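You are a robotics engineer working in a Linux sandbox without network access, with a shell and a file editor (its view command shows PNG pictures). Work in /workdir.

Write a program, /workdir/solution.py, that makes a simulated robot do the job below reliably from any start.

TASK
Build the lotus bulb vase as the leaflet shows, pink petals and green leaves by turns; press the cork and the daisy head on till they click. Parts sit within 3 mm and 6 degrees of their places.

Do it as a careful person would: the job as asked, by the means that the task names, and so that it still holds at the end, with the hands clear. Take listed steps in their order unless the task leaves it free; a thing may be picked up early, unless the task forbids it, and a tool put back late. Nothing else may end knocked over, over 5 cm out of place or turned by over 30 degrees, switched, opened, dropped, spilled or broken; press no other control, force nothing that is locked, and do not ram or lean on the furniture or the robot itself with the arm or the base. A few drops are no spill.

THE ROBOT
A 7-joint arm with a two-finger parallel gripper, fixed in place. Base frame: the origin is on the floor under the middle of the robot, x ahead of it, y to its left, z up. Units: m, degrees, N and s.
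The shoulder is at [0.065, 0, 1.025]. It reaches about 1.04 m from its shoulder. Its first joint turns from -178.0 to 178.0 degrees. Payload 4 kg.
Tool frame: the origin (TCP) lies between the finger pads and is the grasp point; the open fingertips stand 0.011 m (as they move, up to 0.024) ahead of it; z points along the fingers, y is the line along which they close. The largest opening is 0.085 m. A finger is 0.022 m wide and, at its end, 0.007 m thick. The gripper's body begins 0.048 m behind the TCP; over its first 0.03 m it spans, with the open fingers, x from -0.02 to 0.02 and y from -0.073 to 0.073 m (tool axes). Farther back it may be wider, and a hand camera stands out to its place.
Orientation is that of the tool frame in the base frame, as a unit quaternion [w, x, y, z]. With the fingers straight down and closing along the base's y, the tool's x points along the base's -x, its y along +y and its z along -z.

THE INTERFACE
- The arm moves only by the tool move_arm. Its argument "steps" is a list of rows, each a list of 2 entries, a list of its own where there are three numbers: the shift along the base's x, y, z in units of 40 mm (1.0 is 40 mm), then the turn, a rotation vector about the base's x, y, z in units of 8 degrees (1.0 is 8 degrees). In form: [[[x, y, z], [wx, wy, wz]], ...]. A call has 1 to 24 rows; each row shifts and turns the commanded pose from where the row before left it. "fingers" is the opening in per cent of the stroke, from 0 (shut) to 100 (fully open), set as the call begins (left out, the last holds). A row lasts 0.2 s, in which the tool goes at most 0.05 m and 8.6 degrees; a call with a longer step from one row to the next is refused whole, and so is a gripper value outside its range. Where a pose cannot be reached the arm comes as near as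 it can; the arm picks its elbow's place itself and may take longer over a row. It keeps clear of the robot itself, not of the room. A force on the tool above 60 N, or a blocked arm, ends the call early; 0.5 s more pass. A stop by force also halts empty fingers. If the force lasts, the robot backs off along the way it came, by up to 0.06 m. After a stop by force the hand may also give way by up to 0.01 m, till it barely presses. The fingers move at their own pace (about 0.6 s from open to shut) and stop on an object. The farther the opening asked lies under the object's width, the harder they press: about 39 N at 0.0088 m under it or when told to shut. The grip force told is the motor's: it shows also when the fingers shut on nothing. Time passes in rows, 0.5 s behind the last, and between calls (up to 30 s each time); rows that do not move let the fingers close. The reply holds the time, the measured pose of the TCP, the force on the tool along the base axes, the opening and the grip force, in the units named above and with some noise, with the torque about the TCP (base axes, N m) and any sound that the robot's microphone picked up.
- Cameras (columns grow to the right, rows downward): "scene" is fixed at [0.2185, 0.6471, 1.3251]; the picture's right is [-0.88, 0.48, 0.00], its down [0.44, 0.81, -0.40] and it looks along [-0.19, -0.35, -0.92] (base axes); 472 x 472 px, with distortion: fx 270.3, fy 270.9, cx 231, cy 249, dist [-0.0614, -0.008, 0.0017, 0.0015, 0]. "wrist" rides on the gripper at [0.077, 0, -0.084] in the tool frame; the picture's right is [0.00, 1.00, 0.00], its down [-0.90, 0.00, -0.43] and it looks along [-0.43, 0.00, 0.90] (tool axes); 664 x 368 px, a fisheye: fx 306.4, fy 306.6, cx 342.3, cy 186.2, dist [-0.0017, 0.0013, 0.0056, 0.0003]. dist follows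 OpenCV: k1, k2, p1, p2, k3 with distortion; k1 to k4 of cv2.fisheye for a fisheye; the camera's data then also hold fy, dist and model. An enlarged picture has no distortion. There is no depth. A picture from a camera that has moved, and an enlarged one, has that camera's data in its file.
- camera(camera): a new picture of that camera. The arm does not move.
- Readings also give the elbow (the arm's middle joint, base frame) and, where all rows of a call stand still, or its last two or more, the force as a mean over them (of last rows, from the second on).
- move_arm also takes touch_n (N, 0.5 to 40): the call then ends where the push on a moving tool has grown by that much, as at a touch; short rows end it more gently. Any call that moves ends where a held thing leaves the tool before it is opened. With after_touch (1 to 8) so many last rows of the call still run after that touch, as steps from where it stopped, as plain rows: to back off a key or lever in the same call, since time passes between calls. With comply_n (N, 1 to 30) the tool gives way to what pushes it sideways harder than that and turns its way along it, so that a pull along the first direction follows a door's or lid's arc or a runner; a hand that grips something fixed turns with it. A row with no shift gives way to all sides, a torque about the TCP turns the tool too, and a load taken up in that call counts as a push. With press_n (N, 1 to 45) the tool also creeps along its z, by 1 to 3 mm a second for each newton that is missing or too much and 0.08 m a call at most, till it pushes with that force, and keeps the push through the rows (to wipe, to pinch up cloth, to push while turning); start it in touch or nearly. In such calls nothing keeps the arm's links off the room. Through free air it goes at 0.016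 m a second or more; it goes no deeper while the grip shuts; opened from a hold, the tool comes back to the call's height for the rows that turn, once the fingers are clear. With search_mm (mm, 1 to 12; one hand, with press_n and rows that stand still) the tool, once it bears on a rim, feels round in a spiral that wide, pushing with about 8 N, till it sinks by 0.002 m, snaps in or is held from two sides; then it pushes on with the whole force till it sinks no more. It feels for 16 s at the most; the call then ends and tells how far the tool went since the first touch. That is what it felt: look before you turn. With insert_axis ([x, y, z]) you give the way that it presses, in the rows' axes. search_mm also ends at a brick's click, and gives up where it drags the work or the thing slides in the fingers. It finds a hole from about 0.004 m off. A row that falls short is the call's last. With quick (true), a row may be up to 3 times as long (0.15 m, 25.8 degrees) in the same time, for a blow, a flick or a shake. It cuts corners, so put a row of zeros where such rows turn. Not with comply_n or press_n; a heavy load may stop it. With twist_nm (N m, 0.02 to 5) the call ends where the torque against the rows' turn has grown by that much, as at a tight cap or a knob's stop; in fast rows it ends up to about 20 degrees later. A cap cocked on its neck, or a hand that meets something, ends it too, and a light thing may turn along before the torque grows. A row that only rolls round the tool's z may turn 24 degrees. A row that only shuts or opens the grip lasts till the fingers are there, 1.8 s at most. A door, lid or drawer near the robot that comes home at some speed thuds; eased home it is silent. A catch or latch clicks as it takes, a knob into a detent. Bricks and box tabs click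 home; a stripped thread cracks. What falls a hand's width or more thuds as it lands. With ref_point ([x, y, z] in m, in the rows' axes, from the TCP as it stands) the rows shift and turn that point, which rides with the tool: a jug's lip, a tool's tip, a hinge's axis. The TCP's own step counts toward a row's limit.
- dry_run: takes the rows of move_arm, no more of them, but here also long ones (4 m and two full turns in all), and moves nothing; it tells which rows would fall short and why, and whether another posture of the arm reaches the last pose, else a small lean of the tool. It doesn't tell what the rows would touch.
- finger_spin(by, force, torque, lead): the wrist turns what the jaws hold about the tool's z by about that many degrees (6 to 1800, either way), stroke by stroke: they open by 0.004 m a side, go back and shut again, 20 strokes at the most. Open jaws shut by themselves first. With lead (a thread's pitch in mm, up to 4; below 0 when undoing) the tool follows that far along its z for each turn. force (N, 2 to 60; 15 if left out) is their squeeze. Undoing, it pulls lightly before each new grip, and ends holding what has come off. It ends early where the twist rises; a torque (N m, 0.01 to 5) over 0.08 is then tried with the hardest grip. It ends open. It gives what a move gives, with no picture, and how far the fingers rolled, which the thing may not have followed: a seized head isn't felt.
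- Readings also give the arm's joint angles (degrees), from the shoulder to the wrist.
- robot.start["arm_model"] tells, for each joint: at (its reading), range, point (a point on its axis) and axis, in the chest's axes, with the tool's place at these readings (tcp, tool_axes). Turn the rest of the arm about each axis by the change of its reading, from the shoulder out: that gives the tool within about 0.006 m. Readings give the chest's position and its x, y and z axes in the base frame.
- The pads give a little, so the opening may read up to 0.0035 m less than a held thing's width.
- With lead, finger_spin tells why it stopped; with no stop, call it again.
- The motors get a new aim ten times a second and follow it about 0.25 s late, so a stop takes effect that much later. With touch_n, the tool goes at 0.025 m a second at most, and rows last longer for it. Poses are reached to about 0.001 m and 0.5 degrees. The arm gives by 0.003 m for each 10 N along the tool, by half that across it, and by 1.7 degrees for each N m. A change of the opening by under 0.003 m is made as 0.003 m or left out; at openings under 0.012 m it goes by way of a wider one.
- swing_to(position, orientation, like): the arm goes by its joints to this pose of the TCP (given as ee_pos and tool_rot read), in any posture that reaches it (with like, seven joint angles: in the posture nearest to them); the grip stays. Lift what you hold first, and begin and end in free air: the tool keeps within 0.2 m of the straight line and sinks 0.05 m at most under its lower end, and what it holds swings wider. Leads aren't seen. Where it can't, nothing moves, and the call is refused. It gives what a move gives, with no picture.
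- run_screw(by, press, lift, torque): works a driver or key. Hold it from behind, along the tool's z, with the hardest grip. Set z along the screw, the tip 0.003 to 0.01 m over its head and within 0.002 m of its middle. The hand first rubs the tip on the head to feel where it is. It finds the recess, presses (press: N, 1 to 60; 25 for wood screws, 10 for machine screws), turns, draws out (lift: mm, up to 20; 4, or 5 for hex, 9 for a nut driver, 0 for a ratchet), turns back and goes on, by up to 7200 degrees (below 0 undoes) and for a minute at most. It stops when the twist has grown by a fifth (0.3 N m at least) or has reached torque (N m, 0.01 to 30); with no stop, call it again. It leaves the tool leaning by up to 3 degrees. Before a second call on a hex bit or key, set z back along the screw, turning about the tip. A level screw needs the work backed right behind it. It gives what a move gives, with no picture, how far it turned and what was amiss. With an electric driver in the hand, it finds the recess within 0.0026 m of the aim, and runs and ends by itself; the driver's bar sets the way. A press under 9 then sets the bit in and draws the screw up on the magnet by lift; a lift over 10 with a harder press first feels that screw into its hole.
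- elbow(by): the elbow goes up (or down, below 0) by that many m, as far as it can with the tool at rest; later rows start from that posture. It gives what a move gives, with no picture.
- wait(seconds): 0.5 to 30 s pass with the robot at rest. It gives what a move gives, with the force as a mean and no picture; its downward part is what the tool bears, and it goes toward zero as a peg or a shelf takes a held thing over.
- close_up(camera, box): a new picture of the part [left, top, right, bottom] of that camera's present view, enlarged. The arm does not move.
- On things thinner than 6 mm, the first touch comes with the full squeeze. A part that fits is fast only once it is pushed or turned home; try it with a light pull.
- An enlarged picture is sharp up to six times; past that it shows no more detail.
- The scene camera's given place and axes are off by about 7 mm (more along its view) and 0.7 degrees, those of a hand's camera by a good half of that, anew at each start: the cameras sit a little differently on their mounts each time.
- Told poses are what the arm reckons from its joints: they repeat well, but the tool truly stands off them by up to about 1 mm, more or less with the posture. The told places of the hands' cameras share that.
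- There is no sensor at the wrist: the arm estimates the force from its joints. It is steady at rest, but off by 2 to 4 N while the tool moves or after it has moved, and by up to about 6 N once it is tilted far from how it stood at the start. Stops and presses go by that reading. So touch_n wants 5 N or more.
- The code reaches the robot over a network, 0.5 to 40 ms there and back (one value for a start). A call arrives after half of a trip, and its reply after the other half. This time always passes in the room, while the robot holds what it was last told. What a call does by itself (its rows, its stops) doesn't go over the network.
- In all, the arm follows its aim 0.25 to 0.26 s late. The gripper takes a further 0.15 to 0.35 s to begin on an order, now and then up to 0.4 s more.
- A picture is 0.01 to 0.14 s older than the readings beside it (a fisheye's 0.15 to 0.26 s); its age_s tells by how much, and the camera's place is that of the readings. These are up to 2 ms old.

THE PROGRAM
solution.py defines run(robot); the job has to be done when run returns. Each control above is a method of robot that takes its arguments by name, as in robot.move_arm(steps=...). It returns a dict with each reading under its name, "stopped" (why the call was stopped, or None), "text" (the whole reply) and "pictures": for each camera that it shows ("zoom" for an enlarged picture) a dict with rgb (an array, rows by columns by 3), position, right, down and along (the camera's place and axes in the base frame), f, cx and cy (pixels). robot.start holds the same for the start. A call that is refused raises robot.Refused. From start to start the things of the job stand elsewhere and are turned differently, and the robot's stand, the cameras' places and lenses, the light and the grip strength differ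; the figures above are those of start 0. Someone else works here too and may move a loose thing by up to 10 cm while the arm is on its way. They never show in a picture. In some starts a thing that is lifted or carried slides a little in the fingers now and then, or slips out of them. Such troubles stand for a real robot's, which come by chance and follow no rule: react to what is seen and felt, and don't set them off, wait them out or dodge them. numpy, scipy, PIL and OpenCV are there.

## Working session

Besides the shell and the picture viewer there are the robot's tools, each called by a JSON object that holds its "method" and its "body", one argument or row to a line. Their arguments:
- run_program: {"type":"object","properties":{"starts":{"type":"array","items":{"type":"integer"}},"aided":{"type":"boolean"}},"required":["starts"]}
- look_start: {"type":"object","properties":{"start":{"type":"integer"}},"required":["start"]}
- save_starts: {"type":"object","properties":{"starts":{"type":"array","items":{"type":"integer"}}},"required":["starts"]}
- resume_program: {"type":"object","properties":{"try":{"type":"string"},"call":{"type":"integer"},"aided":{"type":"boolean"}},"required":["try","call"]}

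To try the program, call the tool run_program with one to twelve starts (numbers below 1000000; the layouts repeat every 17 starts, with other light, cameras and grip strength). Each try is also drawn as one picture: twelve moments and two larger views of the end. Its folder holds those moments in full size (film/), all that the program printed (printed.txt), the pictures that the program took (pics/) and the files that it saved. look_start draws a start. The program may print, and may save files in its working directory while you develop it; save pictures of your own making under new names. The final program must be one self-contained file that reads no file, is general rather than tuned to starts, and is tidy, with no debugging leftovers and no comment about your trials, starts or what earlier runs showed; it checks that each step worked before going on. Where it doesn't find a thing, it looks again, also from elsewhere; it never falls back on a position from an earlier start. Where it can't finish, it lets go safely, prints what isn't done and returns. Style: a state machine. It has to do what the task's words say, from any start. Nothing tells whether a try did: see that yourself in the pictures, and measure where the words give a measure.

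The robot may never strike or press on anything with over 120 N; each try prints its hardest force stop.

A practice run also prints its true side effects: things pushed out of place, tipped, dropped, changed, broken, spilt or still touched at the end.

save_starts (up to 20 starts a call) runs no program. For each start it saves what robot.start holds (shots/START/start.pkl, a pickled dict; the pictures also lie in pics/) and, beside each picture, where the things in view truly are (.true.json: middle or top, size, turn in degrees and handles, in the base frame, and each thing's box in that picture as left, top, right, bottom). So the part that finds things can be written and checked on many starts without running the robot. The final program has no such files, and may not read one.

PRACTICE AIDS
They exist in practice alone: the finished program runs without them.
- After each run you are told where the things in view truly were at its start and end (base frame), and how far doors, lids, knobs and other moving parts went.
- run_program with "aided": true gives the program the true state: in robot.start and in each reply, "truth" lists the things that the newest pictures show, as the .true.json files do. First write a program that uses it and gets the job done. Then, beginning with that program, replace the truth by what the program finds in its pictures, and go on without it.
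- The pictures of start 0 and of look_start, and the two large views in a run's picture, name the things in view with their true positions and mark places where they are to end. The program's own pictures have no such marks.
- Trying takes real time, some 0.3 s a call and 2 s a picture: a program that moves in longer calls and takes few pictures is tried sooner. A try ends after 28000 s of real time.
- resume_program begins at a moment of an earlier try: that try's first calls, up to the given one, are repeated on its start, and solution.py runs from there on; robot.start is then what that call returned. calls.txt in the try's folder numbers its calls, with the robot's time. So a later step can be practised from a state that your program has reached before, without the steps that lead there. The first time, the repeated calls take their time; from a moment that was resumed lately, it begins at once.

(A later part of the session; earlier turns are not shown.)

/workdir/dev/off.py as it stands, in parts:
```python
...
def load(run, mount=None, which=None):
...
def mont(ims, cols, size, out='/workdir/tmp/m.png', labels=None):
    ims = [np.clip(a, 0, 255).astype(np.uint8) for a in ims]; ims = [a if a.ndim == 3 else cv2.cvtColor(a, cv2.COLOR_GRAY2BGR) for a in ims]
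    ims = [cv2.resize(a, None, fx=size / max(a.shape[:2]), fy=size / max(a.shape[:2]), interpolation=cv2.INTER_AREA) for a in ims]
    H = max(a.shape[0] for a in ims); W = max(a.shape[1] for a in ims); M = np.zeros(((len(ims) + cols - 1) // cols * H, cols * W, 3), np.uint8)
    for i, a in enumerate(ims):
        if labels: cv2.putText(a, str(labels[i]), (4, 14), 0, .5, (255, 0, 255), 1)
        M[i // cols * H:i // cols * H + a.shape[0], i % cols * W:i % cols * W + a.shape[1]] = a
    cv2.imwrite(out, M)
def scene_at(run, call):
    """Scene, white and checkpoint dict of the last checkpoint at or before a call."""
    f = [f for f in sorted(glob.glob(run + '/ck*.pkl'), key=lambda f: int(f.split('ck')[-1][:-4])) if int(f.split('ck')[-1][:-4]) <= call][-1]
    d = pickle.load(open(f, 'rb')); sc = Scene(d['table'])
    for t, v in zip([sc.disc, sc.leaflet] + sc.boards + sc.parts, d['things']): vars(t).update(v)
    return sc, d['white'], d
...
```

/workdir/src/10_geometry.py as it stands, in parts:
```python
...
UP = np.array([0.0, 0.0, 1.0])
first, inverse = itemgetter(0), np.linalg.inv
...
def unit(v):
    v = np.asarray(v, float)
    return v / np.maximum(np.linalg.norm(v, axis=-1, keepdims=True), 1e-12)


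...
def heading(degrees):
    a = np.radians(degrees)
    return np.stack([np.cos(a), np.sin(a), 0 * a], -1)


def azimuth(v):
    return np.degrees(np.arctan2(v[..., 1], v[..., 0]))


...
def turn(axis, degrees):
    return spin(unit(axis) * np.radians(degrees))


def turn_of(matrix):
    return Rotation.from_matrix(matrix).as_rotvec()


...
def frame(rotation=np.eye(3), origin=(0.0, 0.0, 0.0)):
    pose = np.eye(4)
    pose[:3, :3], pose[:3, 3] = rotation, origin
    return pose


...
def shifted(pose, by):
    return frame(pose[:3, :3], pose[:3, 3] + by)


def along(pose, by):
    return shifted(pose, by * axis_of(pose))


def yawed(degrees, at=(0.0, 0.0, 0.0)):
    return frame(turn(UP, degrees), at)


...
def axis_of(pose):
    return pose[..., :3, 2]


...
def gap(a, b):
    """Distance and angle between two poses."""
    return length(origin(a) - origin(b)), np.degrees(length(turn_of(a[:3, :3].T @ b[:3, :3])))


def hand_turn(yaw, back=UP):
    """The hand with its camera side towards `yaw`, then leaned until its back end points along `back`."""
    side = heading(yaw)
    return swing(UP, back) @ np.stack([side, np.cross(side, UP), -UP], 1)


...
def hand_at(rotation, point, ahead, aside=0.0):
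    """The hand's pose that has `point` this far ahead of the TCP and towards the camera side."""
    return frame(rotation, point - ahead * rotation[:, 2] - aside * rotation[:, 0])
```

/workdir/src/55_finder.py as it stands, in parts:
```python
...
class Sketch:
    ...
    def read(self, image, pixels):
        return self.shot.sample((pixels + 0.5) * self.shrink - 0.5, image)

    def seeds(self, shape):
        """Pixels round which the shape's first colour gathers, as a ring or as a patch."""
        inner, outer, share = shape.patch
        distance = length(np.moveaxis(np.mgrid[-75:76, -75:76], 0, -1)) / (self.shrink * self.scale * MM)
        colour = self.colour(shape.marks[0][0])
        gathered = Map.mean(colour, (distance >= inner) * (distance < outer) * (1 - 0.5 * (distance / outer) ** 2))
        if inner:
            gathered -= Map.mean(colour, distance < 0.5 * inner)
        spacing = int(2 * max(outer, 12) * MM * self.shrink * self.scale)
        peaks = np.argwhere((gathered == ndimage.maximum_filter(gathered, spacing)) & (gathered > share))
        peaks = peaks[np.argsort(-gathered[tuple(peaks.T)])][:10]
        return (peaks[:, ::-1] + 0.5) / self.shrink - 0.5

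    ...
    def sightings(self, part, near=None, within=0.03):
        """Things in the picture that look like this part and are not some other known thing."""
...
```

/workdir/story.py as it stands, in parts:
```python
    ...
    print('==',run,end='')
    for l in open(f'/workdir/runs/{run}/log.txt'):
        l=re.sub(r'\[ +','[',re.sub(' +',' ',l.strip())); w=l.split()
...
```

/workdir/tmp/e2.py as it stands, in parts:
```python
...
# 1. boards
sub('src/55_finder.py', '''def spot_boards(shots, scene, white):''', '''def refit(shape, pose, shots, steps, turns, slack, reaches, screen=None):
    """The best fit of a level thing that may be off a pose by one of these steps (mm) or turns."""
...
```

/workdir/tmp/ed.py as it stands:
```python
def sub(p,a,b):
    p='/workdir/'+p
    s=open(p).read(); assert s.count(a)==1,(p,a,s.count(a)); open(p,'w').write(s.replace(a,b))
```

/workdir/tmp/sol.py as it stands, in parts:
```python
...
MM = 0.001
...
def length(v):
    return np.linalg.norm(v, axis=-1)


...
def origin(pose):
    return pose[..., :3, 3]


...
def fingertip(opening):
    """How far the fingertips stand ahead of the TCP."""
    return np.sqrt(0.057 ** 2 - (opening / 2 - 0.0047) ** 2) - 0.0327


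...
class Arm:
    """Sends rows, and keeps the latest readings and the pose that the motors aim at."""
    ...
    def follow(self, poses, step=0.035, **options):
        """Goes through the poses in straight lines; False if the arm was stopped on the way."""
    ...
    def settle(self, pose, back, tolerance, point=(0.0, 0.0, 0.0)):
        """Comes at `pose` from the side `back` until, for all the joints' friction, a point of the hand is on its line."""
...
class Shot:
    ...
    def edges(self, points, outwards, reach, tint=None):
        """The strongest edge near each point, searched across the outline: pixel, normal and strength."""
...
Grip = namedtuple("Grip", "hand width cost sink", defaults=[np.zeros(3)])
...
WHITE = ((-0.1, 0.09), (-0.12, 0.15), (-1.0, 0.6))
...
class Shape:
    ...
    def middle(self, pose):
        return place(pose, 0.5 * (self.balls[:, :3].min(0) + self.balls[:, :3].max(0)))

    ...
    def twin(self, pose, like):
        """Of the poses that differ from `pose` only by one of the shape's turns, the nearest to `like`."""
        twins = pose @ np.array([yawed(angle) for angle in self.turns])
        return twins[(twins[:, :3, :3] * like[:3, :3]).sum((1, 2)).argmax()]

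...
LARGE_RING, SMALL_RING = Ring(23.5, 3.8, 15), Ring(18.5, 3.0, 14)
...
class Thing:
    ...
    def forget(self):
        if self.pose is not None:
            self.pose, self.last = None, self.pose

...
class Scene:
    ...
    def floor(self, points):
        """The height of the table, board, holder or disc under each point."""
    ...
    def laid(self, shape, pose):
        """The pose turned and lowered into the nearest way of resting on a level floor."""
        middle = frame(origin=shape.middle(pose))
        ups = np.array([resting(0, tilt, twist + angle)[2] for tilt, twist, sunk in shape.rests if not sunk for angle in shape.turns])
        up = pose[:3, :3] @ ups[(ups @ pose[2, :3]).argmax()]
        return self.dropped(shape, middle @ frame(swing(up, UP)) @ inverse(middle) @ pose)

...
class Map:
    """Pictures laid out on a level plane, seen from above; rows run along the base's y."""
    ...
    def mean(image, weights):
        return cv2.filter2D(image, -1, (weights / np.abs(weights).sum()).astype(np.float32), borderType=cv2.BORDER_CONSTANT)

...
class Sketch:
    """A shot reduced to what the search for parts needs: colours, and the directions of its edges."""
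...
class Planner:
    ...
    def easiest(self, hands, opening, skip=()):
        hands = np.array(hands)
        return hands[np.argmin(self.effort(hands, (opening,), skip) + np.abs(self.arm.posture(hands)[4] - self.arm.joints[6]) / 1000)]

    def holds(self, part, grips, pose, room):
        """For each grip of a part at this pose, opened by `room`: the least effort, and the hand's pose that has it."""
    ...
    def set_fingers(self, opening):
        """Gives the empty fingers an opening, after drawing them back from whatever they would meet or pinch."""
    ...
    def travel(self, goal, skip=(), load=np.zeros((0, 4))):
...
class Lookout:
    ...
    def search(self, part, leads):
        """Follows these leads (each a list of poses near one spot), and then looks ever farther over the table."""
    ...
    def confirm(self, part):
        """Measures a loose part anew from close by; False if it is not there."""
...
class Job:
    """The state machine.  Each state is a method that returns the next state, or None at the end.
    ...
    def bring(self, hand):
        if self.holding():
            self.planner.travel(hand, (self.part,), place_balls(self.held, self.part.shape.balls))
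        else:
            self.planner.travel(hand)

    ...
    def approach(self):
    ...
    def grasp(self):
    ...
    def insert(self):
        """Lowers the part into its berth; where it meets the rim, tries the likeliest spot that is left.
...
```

View /workdir/tmp/m.png

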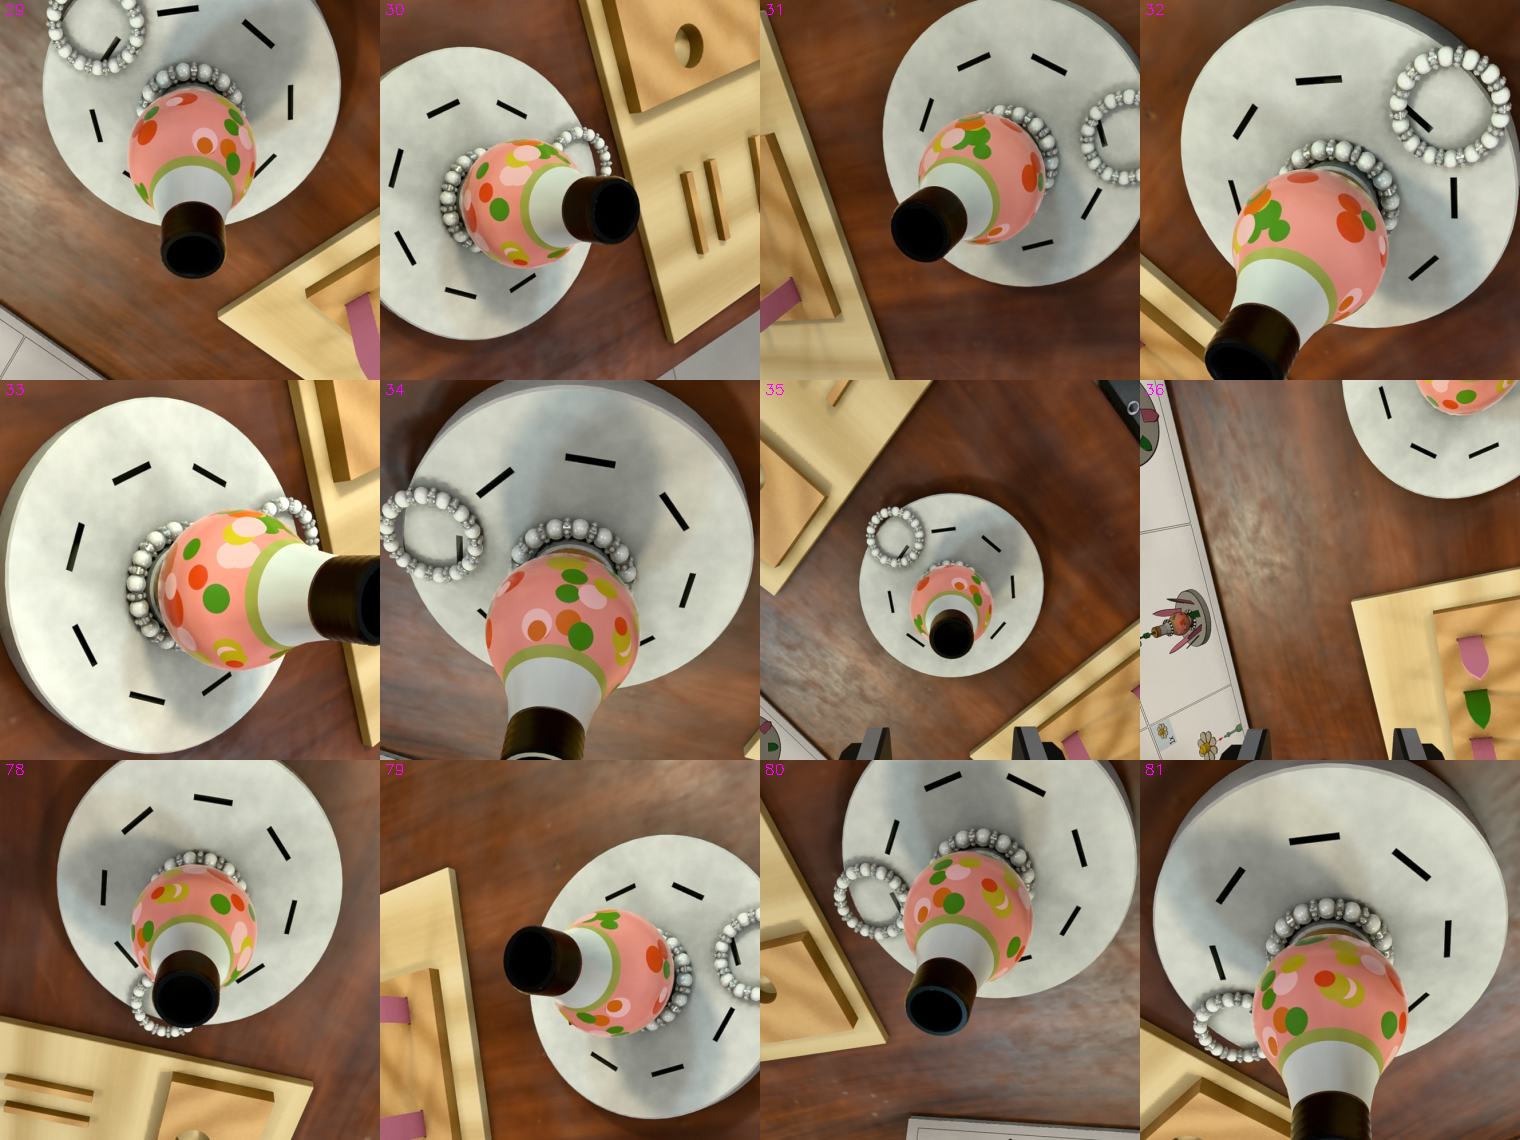

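```bash
cd /workdir && cat > tmp/a.py <<'E'
import sys; sys.path.insert(0,'dev')
from off import *
ims=[]
for run,call,which in (('runs/066_start202',120,[29,32,35,80]),('runs/066_start208',47,[10,11])):
    sc,white,d=scene_at(run,call)
    for s in load(run,d['mount'],which=which).values():
        k=Sketch(s,sc,white); col=k.colour(WHITE)
        inner,outer,share=SMALL_RING.patch
        distance = length(np.moveaxis(np.mgrid[-75:76, -75:76], 0, -1)) / (k.shrink * k.scale * MM)
        busy=np.minimum(2*length(k.grain),1)
        def g(c): return Map.mean(c, (distance >= inner) * (distance < outer) * (1 - 0.5 * (distance / outer) ** 2))-Map.mean(c, distance < 0.5 * inner)
        a,b=g(col),g(col*busy); print(s.n,'%.2f %.2f'%(a.max(),b.max()), np.unravel_index(b.argmax(),b.shape))
        ims+=[col*255,col*busy*255,b*400]
mont(ims,6,260)
E
python3 tmp/a.py
```

```text
29 0.69 0.60 (np.int64(35), np.int64(113))
32 0.53 0.75 (np.int64(94), np.int64(268))
35 0.67 0.69 (np.int64(256), np.int64(223))
80 0.70 0.64 (np.int64(157), np.int64(129))
10 0.82 0.44 (np.int64(432), np.int64(273))
11 0.80 0.60 (np.int64(431), np.int64(404))
```

View /workdir/tmp/m.png

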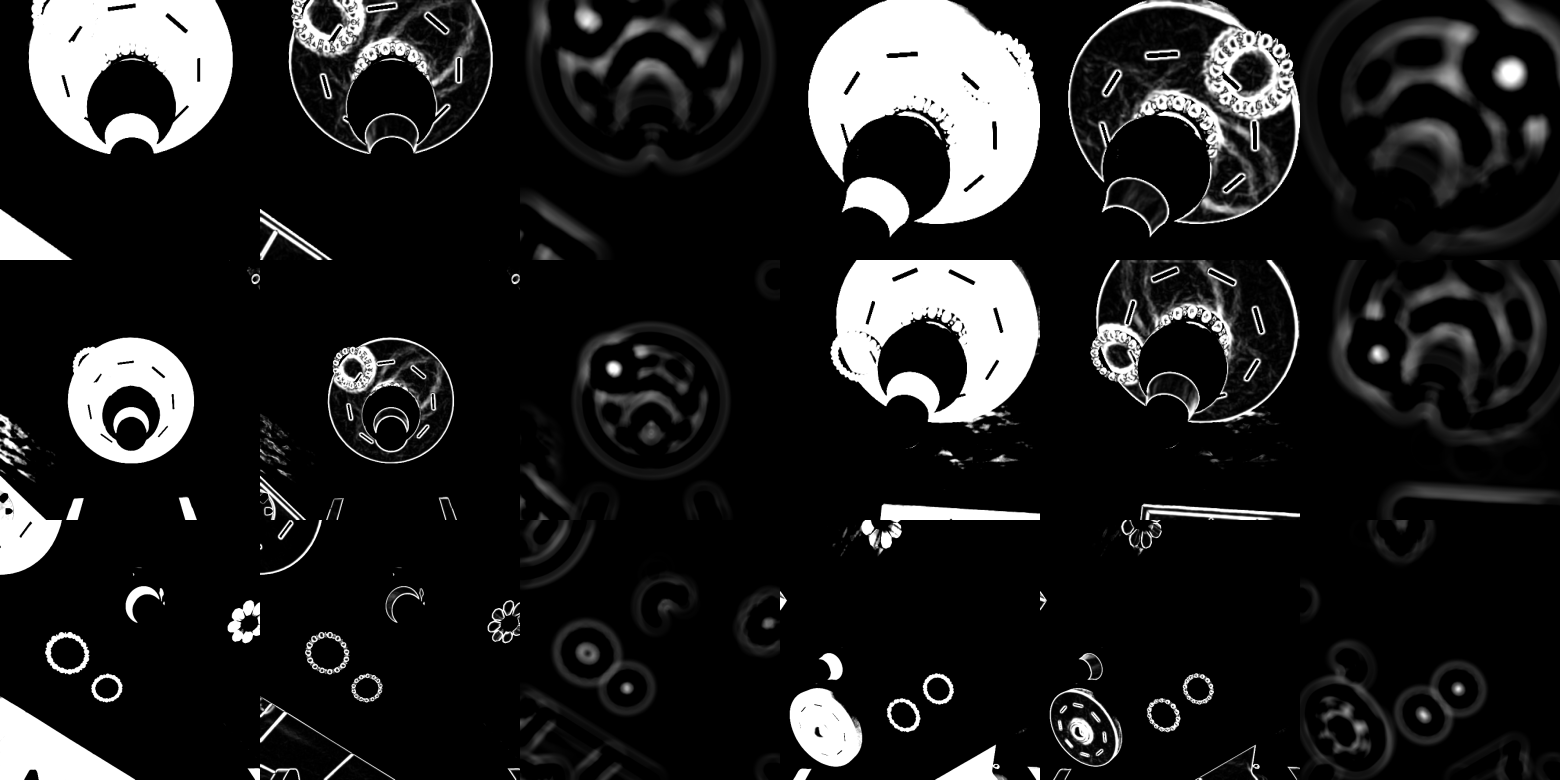

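```bash
cd /workdir && cat > tmp/e.py <<'E'
from ed import sub
sub('src/55_finder.py','''        """Pixels round which the shape's first colour gathers, as a ring or as a patch."""
''','''        """Pixels round which the shape's first colour gathers, as a patch or as a ring; on that colour, a ring of edges."""
''')
sub('src/55_finder.py','''        gathered = Map.mean(colour, (distance >= inner) * (distance < outer) * (1 - 0.5 * (distance / outer) ** 2))
        if inner:
            gathered -= Map.mean(colour, distance < 0.5 * inner)
''','''        patch = (distance >= inner) * (distance < outer) * (1 - 0.5 * (distance / outer) ** 2)
        gathered = Map.mean(colour, patch) if not inner else np.maximum(*[
            Map.mean(image, patch) - Map.mean(image, distance < 0.5 * inner)
            for image in (colour, colour * np.minimum(2 * length(self.grain), 1))])
''')
E
cd tmp && python3 e.py; cd ..; cat > tmp/a.py <<'E'
import sys; sys.path.insert(0,'dev')
from off import *
run='runs/066_start202'
sc,white,d=scene_at(run,122)
for s in load(run,d['mount'],which=[29,32,34,35,80]).values():
    print(s.n,[('%.2f'%m,np.round(origin(p)*1e3)) for m,p in Sketch(s,sc,white).sightings(sc.parts[2])])
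ims=[]
for run,call,which in (('runs/066_start207',325,None),('runs/066_start209',565,None),('runs/066_start210',991,None)):
    import re
    L=open(run+'/log.txt').read(); L=L[:L.index('#%d '%call)]
    n=[int(x) for x in re.findall(r'shots \[(.*?)\]',L)[-1].split(',')]
    sc,white,d=scene_at(run,call)
    ims+=[s.rgb[:,:,::-1] for s in load(run,d['mount'],which=n).values()]
mont(ims,3,440)
E
python3 tmp/a.py; awk '/^CHOOSE leaf #967/{f=1} f' runs/066_start210/log.txt | grep -v "^LOC\|^CHOOSE\|^APPR\|^STAND" | cut -c1-170 | head -50
```

```text
29 [('0.73', array([601., 339., 782.])), ('0.33', array([567., 347., 782.])), ('0.39', array([681., 604., 763.]))]
32 [('0.90', array([601., 339., 783.])), ('0.39', array([618., 367., 782.])), ('0.25', array([594., 379., 790.])), ('0.34', array([562., 321., 763.]))]
34 [('0.56', array([601., 342., 782.])), ('0.39', array([580., 334., 763.]))]
35 [('0.95', array([602., 339., 782.])), ('0.40', array([569., 330., 763.]))]
80 [('0.75', array([602., 339., 782.])), ('0.28', array([642., 355., 771.])), ('0.36', array([580., 328., 763.]))]
   plan w18 cost 3.00 lean 25->65 roll 5->145 final ('petal board', None) [ -0.  -27.5  33.2] pitch 65 open 24 cpu 302
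   confirm leaf True 1.09/0.77 [427.5 416.3 760.8] tilt 90.0 moved [0.  0.4 0. ] shot 204
GRASP leaf #972 cpu 302
     #974 5 {'touch_n': 7} z791.5 F [-0.3, -1.1, 1.2] w24.0 0.1 |  | 
     #975 3 {'touch_n': 7} z788.0 F [0.5, -2.5, 1.1] w24.0 0.0 |  | 
     #977 3 {'fingers': 10.588235294117649} z787.8 F [-1.5, -0.3, 9.1] w7.2 0.1 |  | 
RECOVER leaf #977 cpu 302 the fingers missed the leaf
   study leaf True 1.05/0.84 [426.5 416.3 760.7] axis az 55 tilt 90.0 x tilt 90.9 sunk 0.2 from [427. 416. 761.] shots [205, 206, 207] cpu 303
   plan w18 cost 3.00 lean 25->65 roll 5->145 final ('petal board', None) [ -0.  -27.5  33.2] pitch 65 open 24 cpu 305
   confirm leaf True 1.09/0.82 [426.7 416.3 760.8] tilt 90.0 moved [ 0.2  0.  -0. ] shot 208
GRASP leaf #996 cpu 306
     #998 5 {'touch_n': 7} z790.8 F [-1.4, -0.9, 1.2] w24.0 0.0 |  | 
     #999 8 {'touch_n': 9} z791.9 F [-0.2, -0.9, 0.6] w24.0 0.2 |  | 
     #1000 3 {'touch_n': 7} z789.0 F [-0.2, -2.5, -0.2] w24.0 0.0 |  | 
     #1001 5 {} z786.3 F [-3.1, -3.8, 8.5] w24.3 0.0 |  | 
RECOVER leaf #1002 cpu 306 the fingers missed the leaf
   study leaf True 1.09/0.76 [428.4 414.8 760.5] axis az 56 tilt 89.9 x tilt 88.0 sunk 0.6 from [427. 416. 761.] shots [209, 210, 211] cpu 311
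   plan w18 cost 3.00 lean 25->65 roll 5->145 final ('petal board', None) [ -0.  -27.5  33.2] pitch 65 open 24 cpu 313
   confirm leaf True 1.09/0.79 [428.2 415.2 760.8] tilt 90.0 moved [-0.1  0.4  0. ] shot 212
GRASP leaf #1019 cpu 313
     #1021 5 {'touch_n': 7} z790.2 F [0.0, -1.2, -0.7] w24.3 0.0 |  | 
     #1022 2 {'touch_n': 7} z788.4 F [-1.0, -1.3, -0.4] w24.3 0.1 |  | 
RECOVER leaf #1024 cpu 313 the fingers missed the leaf
   study leaf True 1.09/0.72 [426.8 415.1 760.7] axis az 56 tilt 89.6 x tilt 87.9 sunk 0.6 from [428. 415. 761.] shots [213, 214, 215] cpu 317
   plan w18 cost 3.50 lean 12->12 roll 6->-47 final ('trimmings board', None) [ -0.  -26.9  27.3] pitch 78 open 24 cpu 319
   confirm leaf True 1.10/0.75 [427.  415.6 760.8] tilt 90.0 moved [0.2 0.5 0. ] shot 216
GRASP leaf #1041 cpu 319
     #1043 5 {'touch_n': 7} z790.7 F [1.3, -1.2, -1.9] w24.0 0.1 |  | 
     #1044 8 {'touch_n': 9} z790.6 F [-0.1, -2.0, -0.8] w24.0 0.2 |  | 
     #1045 3 {'touch_n': 7} z787.4 F [-0.8, -1.0, -1.8] w24.0 0.1 |  | 
     #1047 3 {'fingers': 10.588235294117649} z787.4 F [-0.5, -1.0, 1.5] w7.7 0.1 | stopped in row 2: the held thing left the tool | 
RECOVER leaf #1047 cpu 319 the fingers missed the leaf
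   study leaf True 1.09/0.70 [432.  412.2 760.6] axis az 54 tilt 89.9 x tilt 87.8 sunk 0.6 from [427. 416. 761.] shots [217, 218, 219] cpu 324
   plan w18 cost 3.00 lean 25->65 roll 5->145 final ('petal board', None) [ -0.  -27.5  33.2] pitch 65 open 24 cpu 326
   confirm leaf True 1.09/0.75 [432.  412.3 760.8] tilt 90.0 moved [0.  0.1 0. ] shot 220
GRASP leaf #1064 cpu 327
     #1066 5 {'touch_n': 7} z790.9 F [0.4, -2.0, -0.7] w23.7 0.1 |  | 
     #1067 8 {'touch_n': 9} z791.2 F [-0.8, -0.8, 0.0] w23.7 0.0 |  | 
     #1068 8 {'touch_n': 9} z790.7 F [-1.1, -0.5, -1.1] w23.7 0.0 |  | 
     #1069 8 {'touch_n': 9} z791.3 F [-0.6, -1.7, -0.1] w23.7 0.0 |  | 
     #1070 8 {'touch_n': 9} z790.8 F [0.3, -2.1, -1.4] w23.7 0.0 |  | 
     #1071 2 {'touch_n': 7} z788.4 F [0.2, -0.7, -0.9] w23.7 0.0 |  | 
     #1072 5 {} z786.2 F [-2.6, -3.4, 8.7] w23.7 0.1 |  | 
     #1073 3 {'fingers': 10.588235294117649} z788.1 F [-0.6, -1.1, 1.5] w8.0 0.0 | stopped in row 1: the held thing left the tool | 
RECOVER leaf #1073 cpu 327 the fingers missed the leaf
GIVE_UP leaf #1073 cpu 327
LEAVE leaf #1073 cpu 327
```

View /workdir/tmp/m.png

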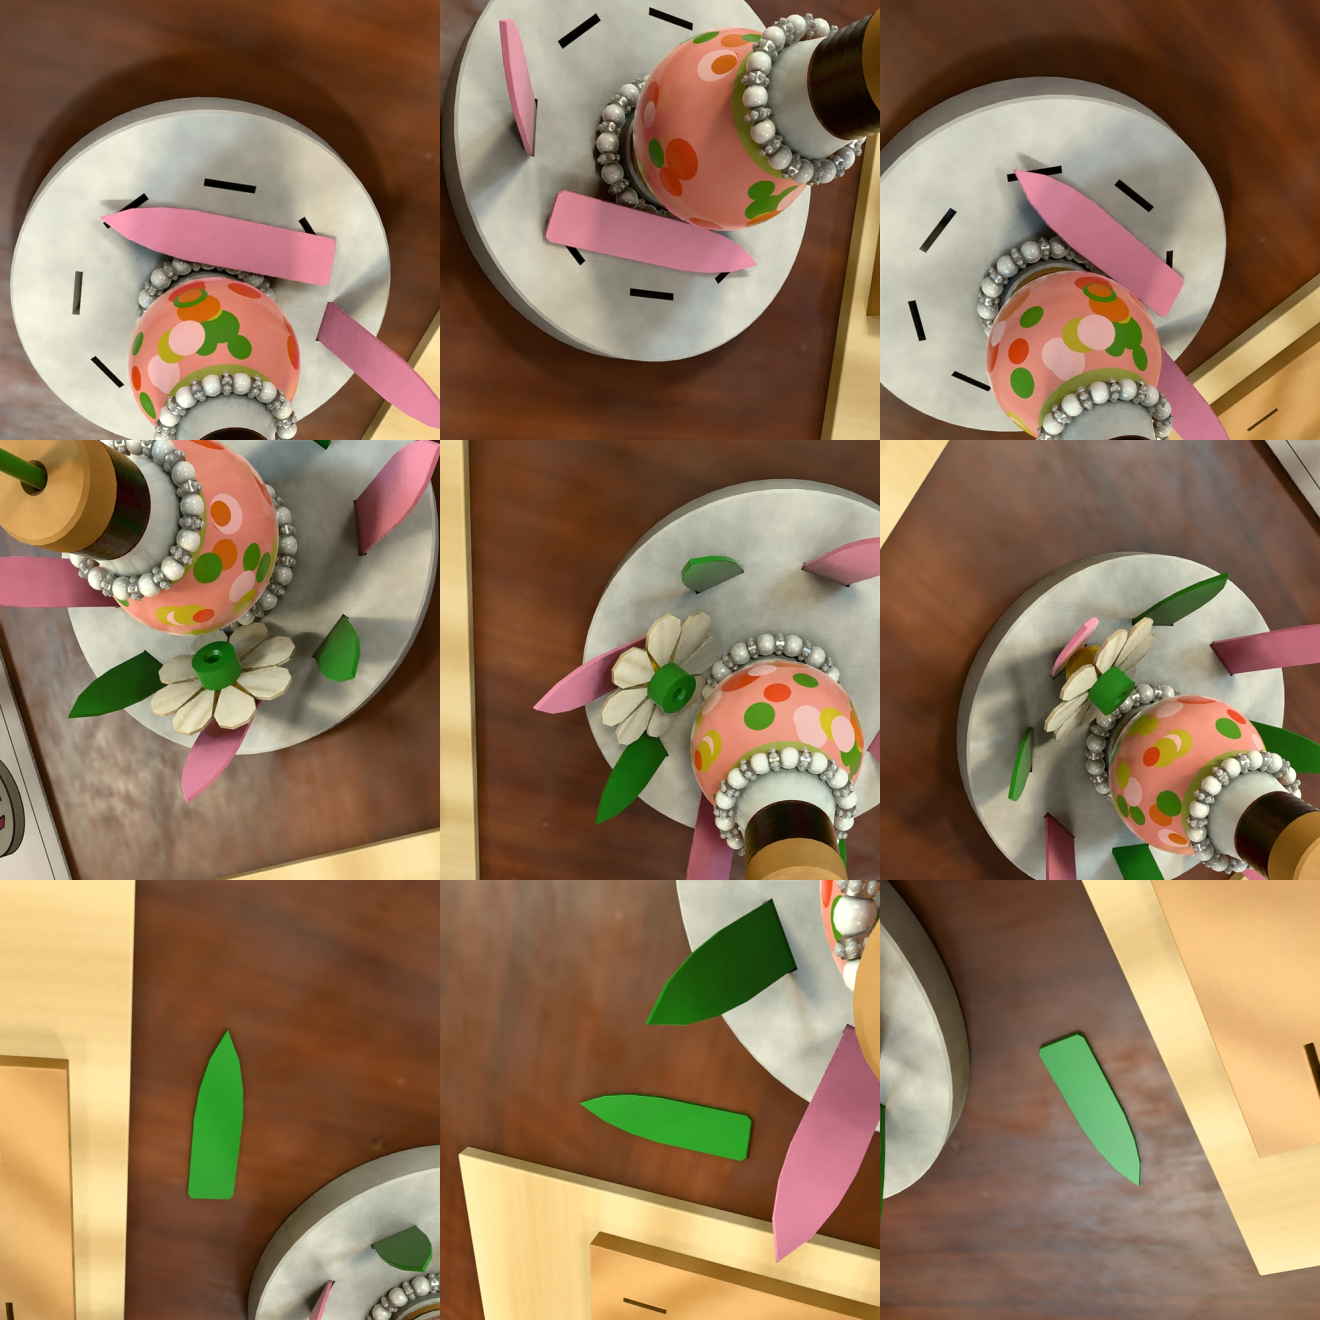

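```bash
cd /workdir; grep -n "def hand_at" -A8 src/10_geometry.py; grep -n "^Grip" src/*.py; cat dev/hooks.py; cat > dev/pinch_test.py <<'E'

import random
def pinch(job, rng, P):
    arm, part, planner = job.arm, job.part, job.planner
    grips = []
    for sign in (-1, 1):
        slant = P['slant']
        rotation = turn(UP, 90) @ turn([0, 1, 0], sign * (90 + slant)) @ hand_turn(0)
        down = np.array([0, -sign * MM, 0])
        grips.append(Grip(hand_at(rotation, P['at'] * MM * UP - down, fingertip(18 * MM), np.sign(sign * slant) * 11 * MM), 18 * MM, 0, down @ rotation))
    costs, hands = planner.holds(part, grips, part.pose, 6 * MM)
    if np.isinf(costs.min()): return 'noplan'
    grip, hand = grips[costs.argmin()], hands[costs.argmin()]
    planner.set_fingers(P['pre'] * MM)
    planner.travel(along(hand, -0.045))
    old = hand
    if not job.lookout.confirm(part): return 'lost'
    hand = part.shape.twin(part.pose, hand @ inverse(grip.hand)) @ grip.hand
    if gap(hand, old)[1] > 12 or gap(hand, old)[0] > .012: return 'moved'
    arm.follow([along(hand, -0.035), along(hand, -0.022)], step=0.01)
    arm.follow([along(hand, -3 * MM)], step=4 * MM, touch_n=7)
    if not arm.stopped:
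        arm.settle(along(hand, -3 * MM), -axis_of(hand), 0.5 * MM)
        arm.follow([hand], step=1.5 * MM, touch_n=7)
    if gap(arm.pose, hand)[0] > 2 * MM: arm.follow([along(hand, -.03)], step=.006); return 'met'
    arm.follow([hand @ frame(origin=P['sink'] * grip.sink)], step=1.5 * MM)
    P['F'] = arm.force[2]; rel = inverse(hand) @ arm.pose; P['roll'] = round(float(np.degrees(turn_of(rel[:3, :3]))[0]), 1); P['dy'] = round(rel[1, 3] * 1e3, 1)
    arm.grip((18 - P['under']) * MM)
    P['w'], P['gf'], P['F2'] = round(arm.opening * 1e3, 1), GF[0], arm.force[2]
    def held(): return GF[0] > 6 and arm.opening > .0145
    res = 'ok'
    if not held(): res = 'miss'
    else:
        up = shifted(hand, 0.024 * UP)
        if not arm.follow([shifted(arm.aim, 0.024 * UP)], step=4 * MM) or not held(): res = 'lift'
        else:
            about = frame(origin=origin(up)); s = 1
            for k in range(2):
                way = [shifted(about @ yawed(a) @ inverse(about) @ up, d * UP) for a, d in ((25, .04), (-25, .0), (20, .04), (0, 0))]
                if not arm.follow(way) or not held(): res = 'slip%d' % k; break
        if res == 'ok':
            arm.follow([shifted(hand, 2 * MM * UP)], step=4 * MM)
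    arm.grip(0.026)
    arm.follow([along(arm.aim, -.03)], step=0.01)
    return res
GF = [0]
_take0 = Arm.take
def _take(self, reply): _take0(self, reply); GF[0] = reply['grasp_force']
Arm.take = _take
def test(job):
    arm, sc, planner = job.arm, job.scene, job.planner
    rng = random.Random(int(abs(origin(sc.disc.pose)).sum() * 1e7)); out = open('pinch.txt', 'w')
    name = rng.choice(['leaf', 'petal'])
    job.part = part = min([p for p in sc.parts if p.name == name and p.pose is not None], key=lambda p: length(origin(p.pose) - origin(sc.disc.pose)))
    job.approach(); job.grasp()
    away = unit((origin(sc.disc.pose) - arm.shoulder) * [1, 1, 0])
    spot = origin(sc.disc.pose) - 0.122 * away - 0.02 * UP
    side = np.cross(UP, away)
    poses = [frame(turn(UP, azimuth(side) + a) @ turn([0, 1, 0], 30) @ turn(UP, b), spot - 0.03 * heading(azimuth(side) + a) + 0.004 * UP) for a in (0, 180) for b in (90, 270)]
    hand = planner.easiest([p @ inverse(job.held) for p in poses], 0.018, (part,))
    job.bring(hand); part.pose, job.held = sc.laid(part.shape, arm.pose @ job.held), None
    arm.grip(0.04); arm.follow([along(arm.aim, -0.04)])
    part.forget(); job.lookout.search(part, [[part.last]])
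    for n in range(TRIALS):
        P = design(rng); P['at'] = P['at'][name == 'petal']
        try: res = pinch(job, rng, P)
        except Setback as e: res = 'setback'
        print(name, res, 'z%.0f' % (sc.floor(part.shape.middle(part.pose)[None])[0] * 1e3), ' '.join('%s=%s' % kv for kv in P.items()), file=out, flush=True)
        if res in ('lost', 'slip0', 'slip1', 'setback'):
            part.forget(); job.lookout.search(part, [[part.last]])
_surv0 = Job.survey
def _surv(self):
    _surv0(self); test(self)
Job.survey = _surv
Job.recover = lambda self, state, trouble: __import__('traceback').print_exception(trouble, limit=-1)
_run1 = run
def run(robot):
    import io, contextlib, resource
    _run1(robot); print(resource.getrusage(resource.RUSAGE_SELF).ru_maxrss // 1024, 'MB')
TRIALS = 30
def design(rng):
    return dict(slant=rng.choice([12, 18, 25, 33]) * rng.choice([-1, 1]), sink=rng.choice([3, 7, 11]), under=rng.choice([2, 4.5, 9]), pre=rng.choice([21.5, 24]), at=rng.choice([(33, 44), (24, 36)]))
E
./build.sh dev/pinch_test.py
```

```text
159:def hand_at(rotation, point, ahead, aside=0.0):
160-    """The hand's pose that has `point` this far ahead of the TCP and towards the camera side."""
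161-    return frame(rotation, point - ahead * rotation[:, 2] - aside * rotation[:, 0])
src/40_shapes.py:7:Grip = namedtuple("Grip", "hand width cost sink", defaults=[np.zeros(3)])


# ---- dev hooks
import pickle, sys
np.set_printoptions(precision=2, suppress=True, linewidth=200)
_N = [0]
def _plain(o):
    return dict(rgb=o.rgb, fisheye=o.fisheye, focal=o.focal, centre=o.centre, hand=o.hand, opening=o.opening, mount=o.camera.mount,
                lens={k: v for k, v in o.camera.lens.items()} if o.fisheye else None)
_init = Shot.__init__
def _new(self, camera, picture):
    _init(self, camera, picture); _N[0] += 1; self.n = _N[0]
    d = _plain(self); d['rgb'] = cv2.imencode('.png', self.rgb)[1]
    if d['lens']: d['lens']['rgb'] = d['lens']['rgb'].shape
    pickle.dump(d, open('shot%03d.pkl' % self.n, 'wb'))
Shot.__init__ = _new
def overlay(shot, items, name):
    im = shot.rgb[:, :, ::-1].copy()
    for shape, pose in items:
        for u in shot.project(place(pose, shot.outline(shape, pose)[0])):
            cv2.circle(im, tuple(np.round(u * 16).astype(int).tolist()), 14, (255, 255, 0), -1, cv2.LINE_AA, 4)
    cv2.imwrite('o%03d_%s.jpg' % (shot.n, name), im)
```

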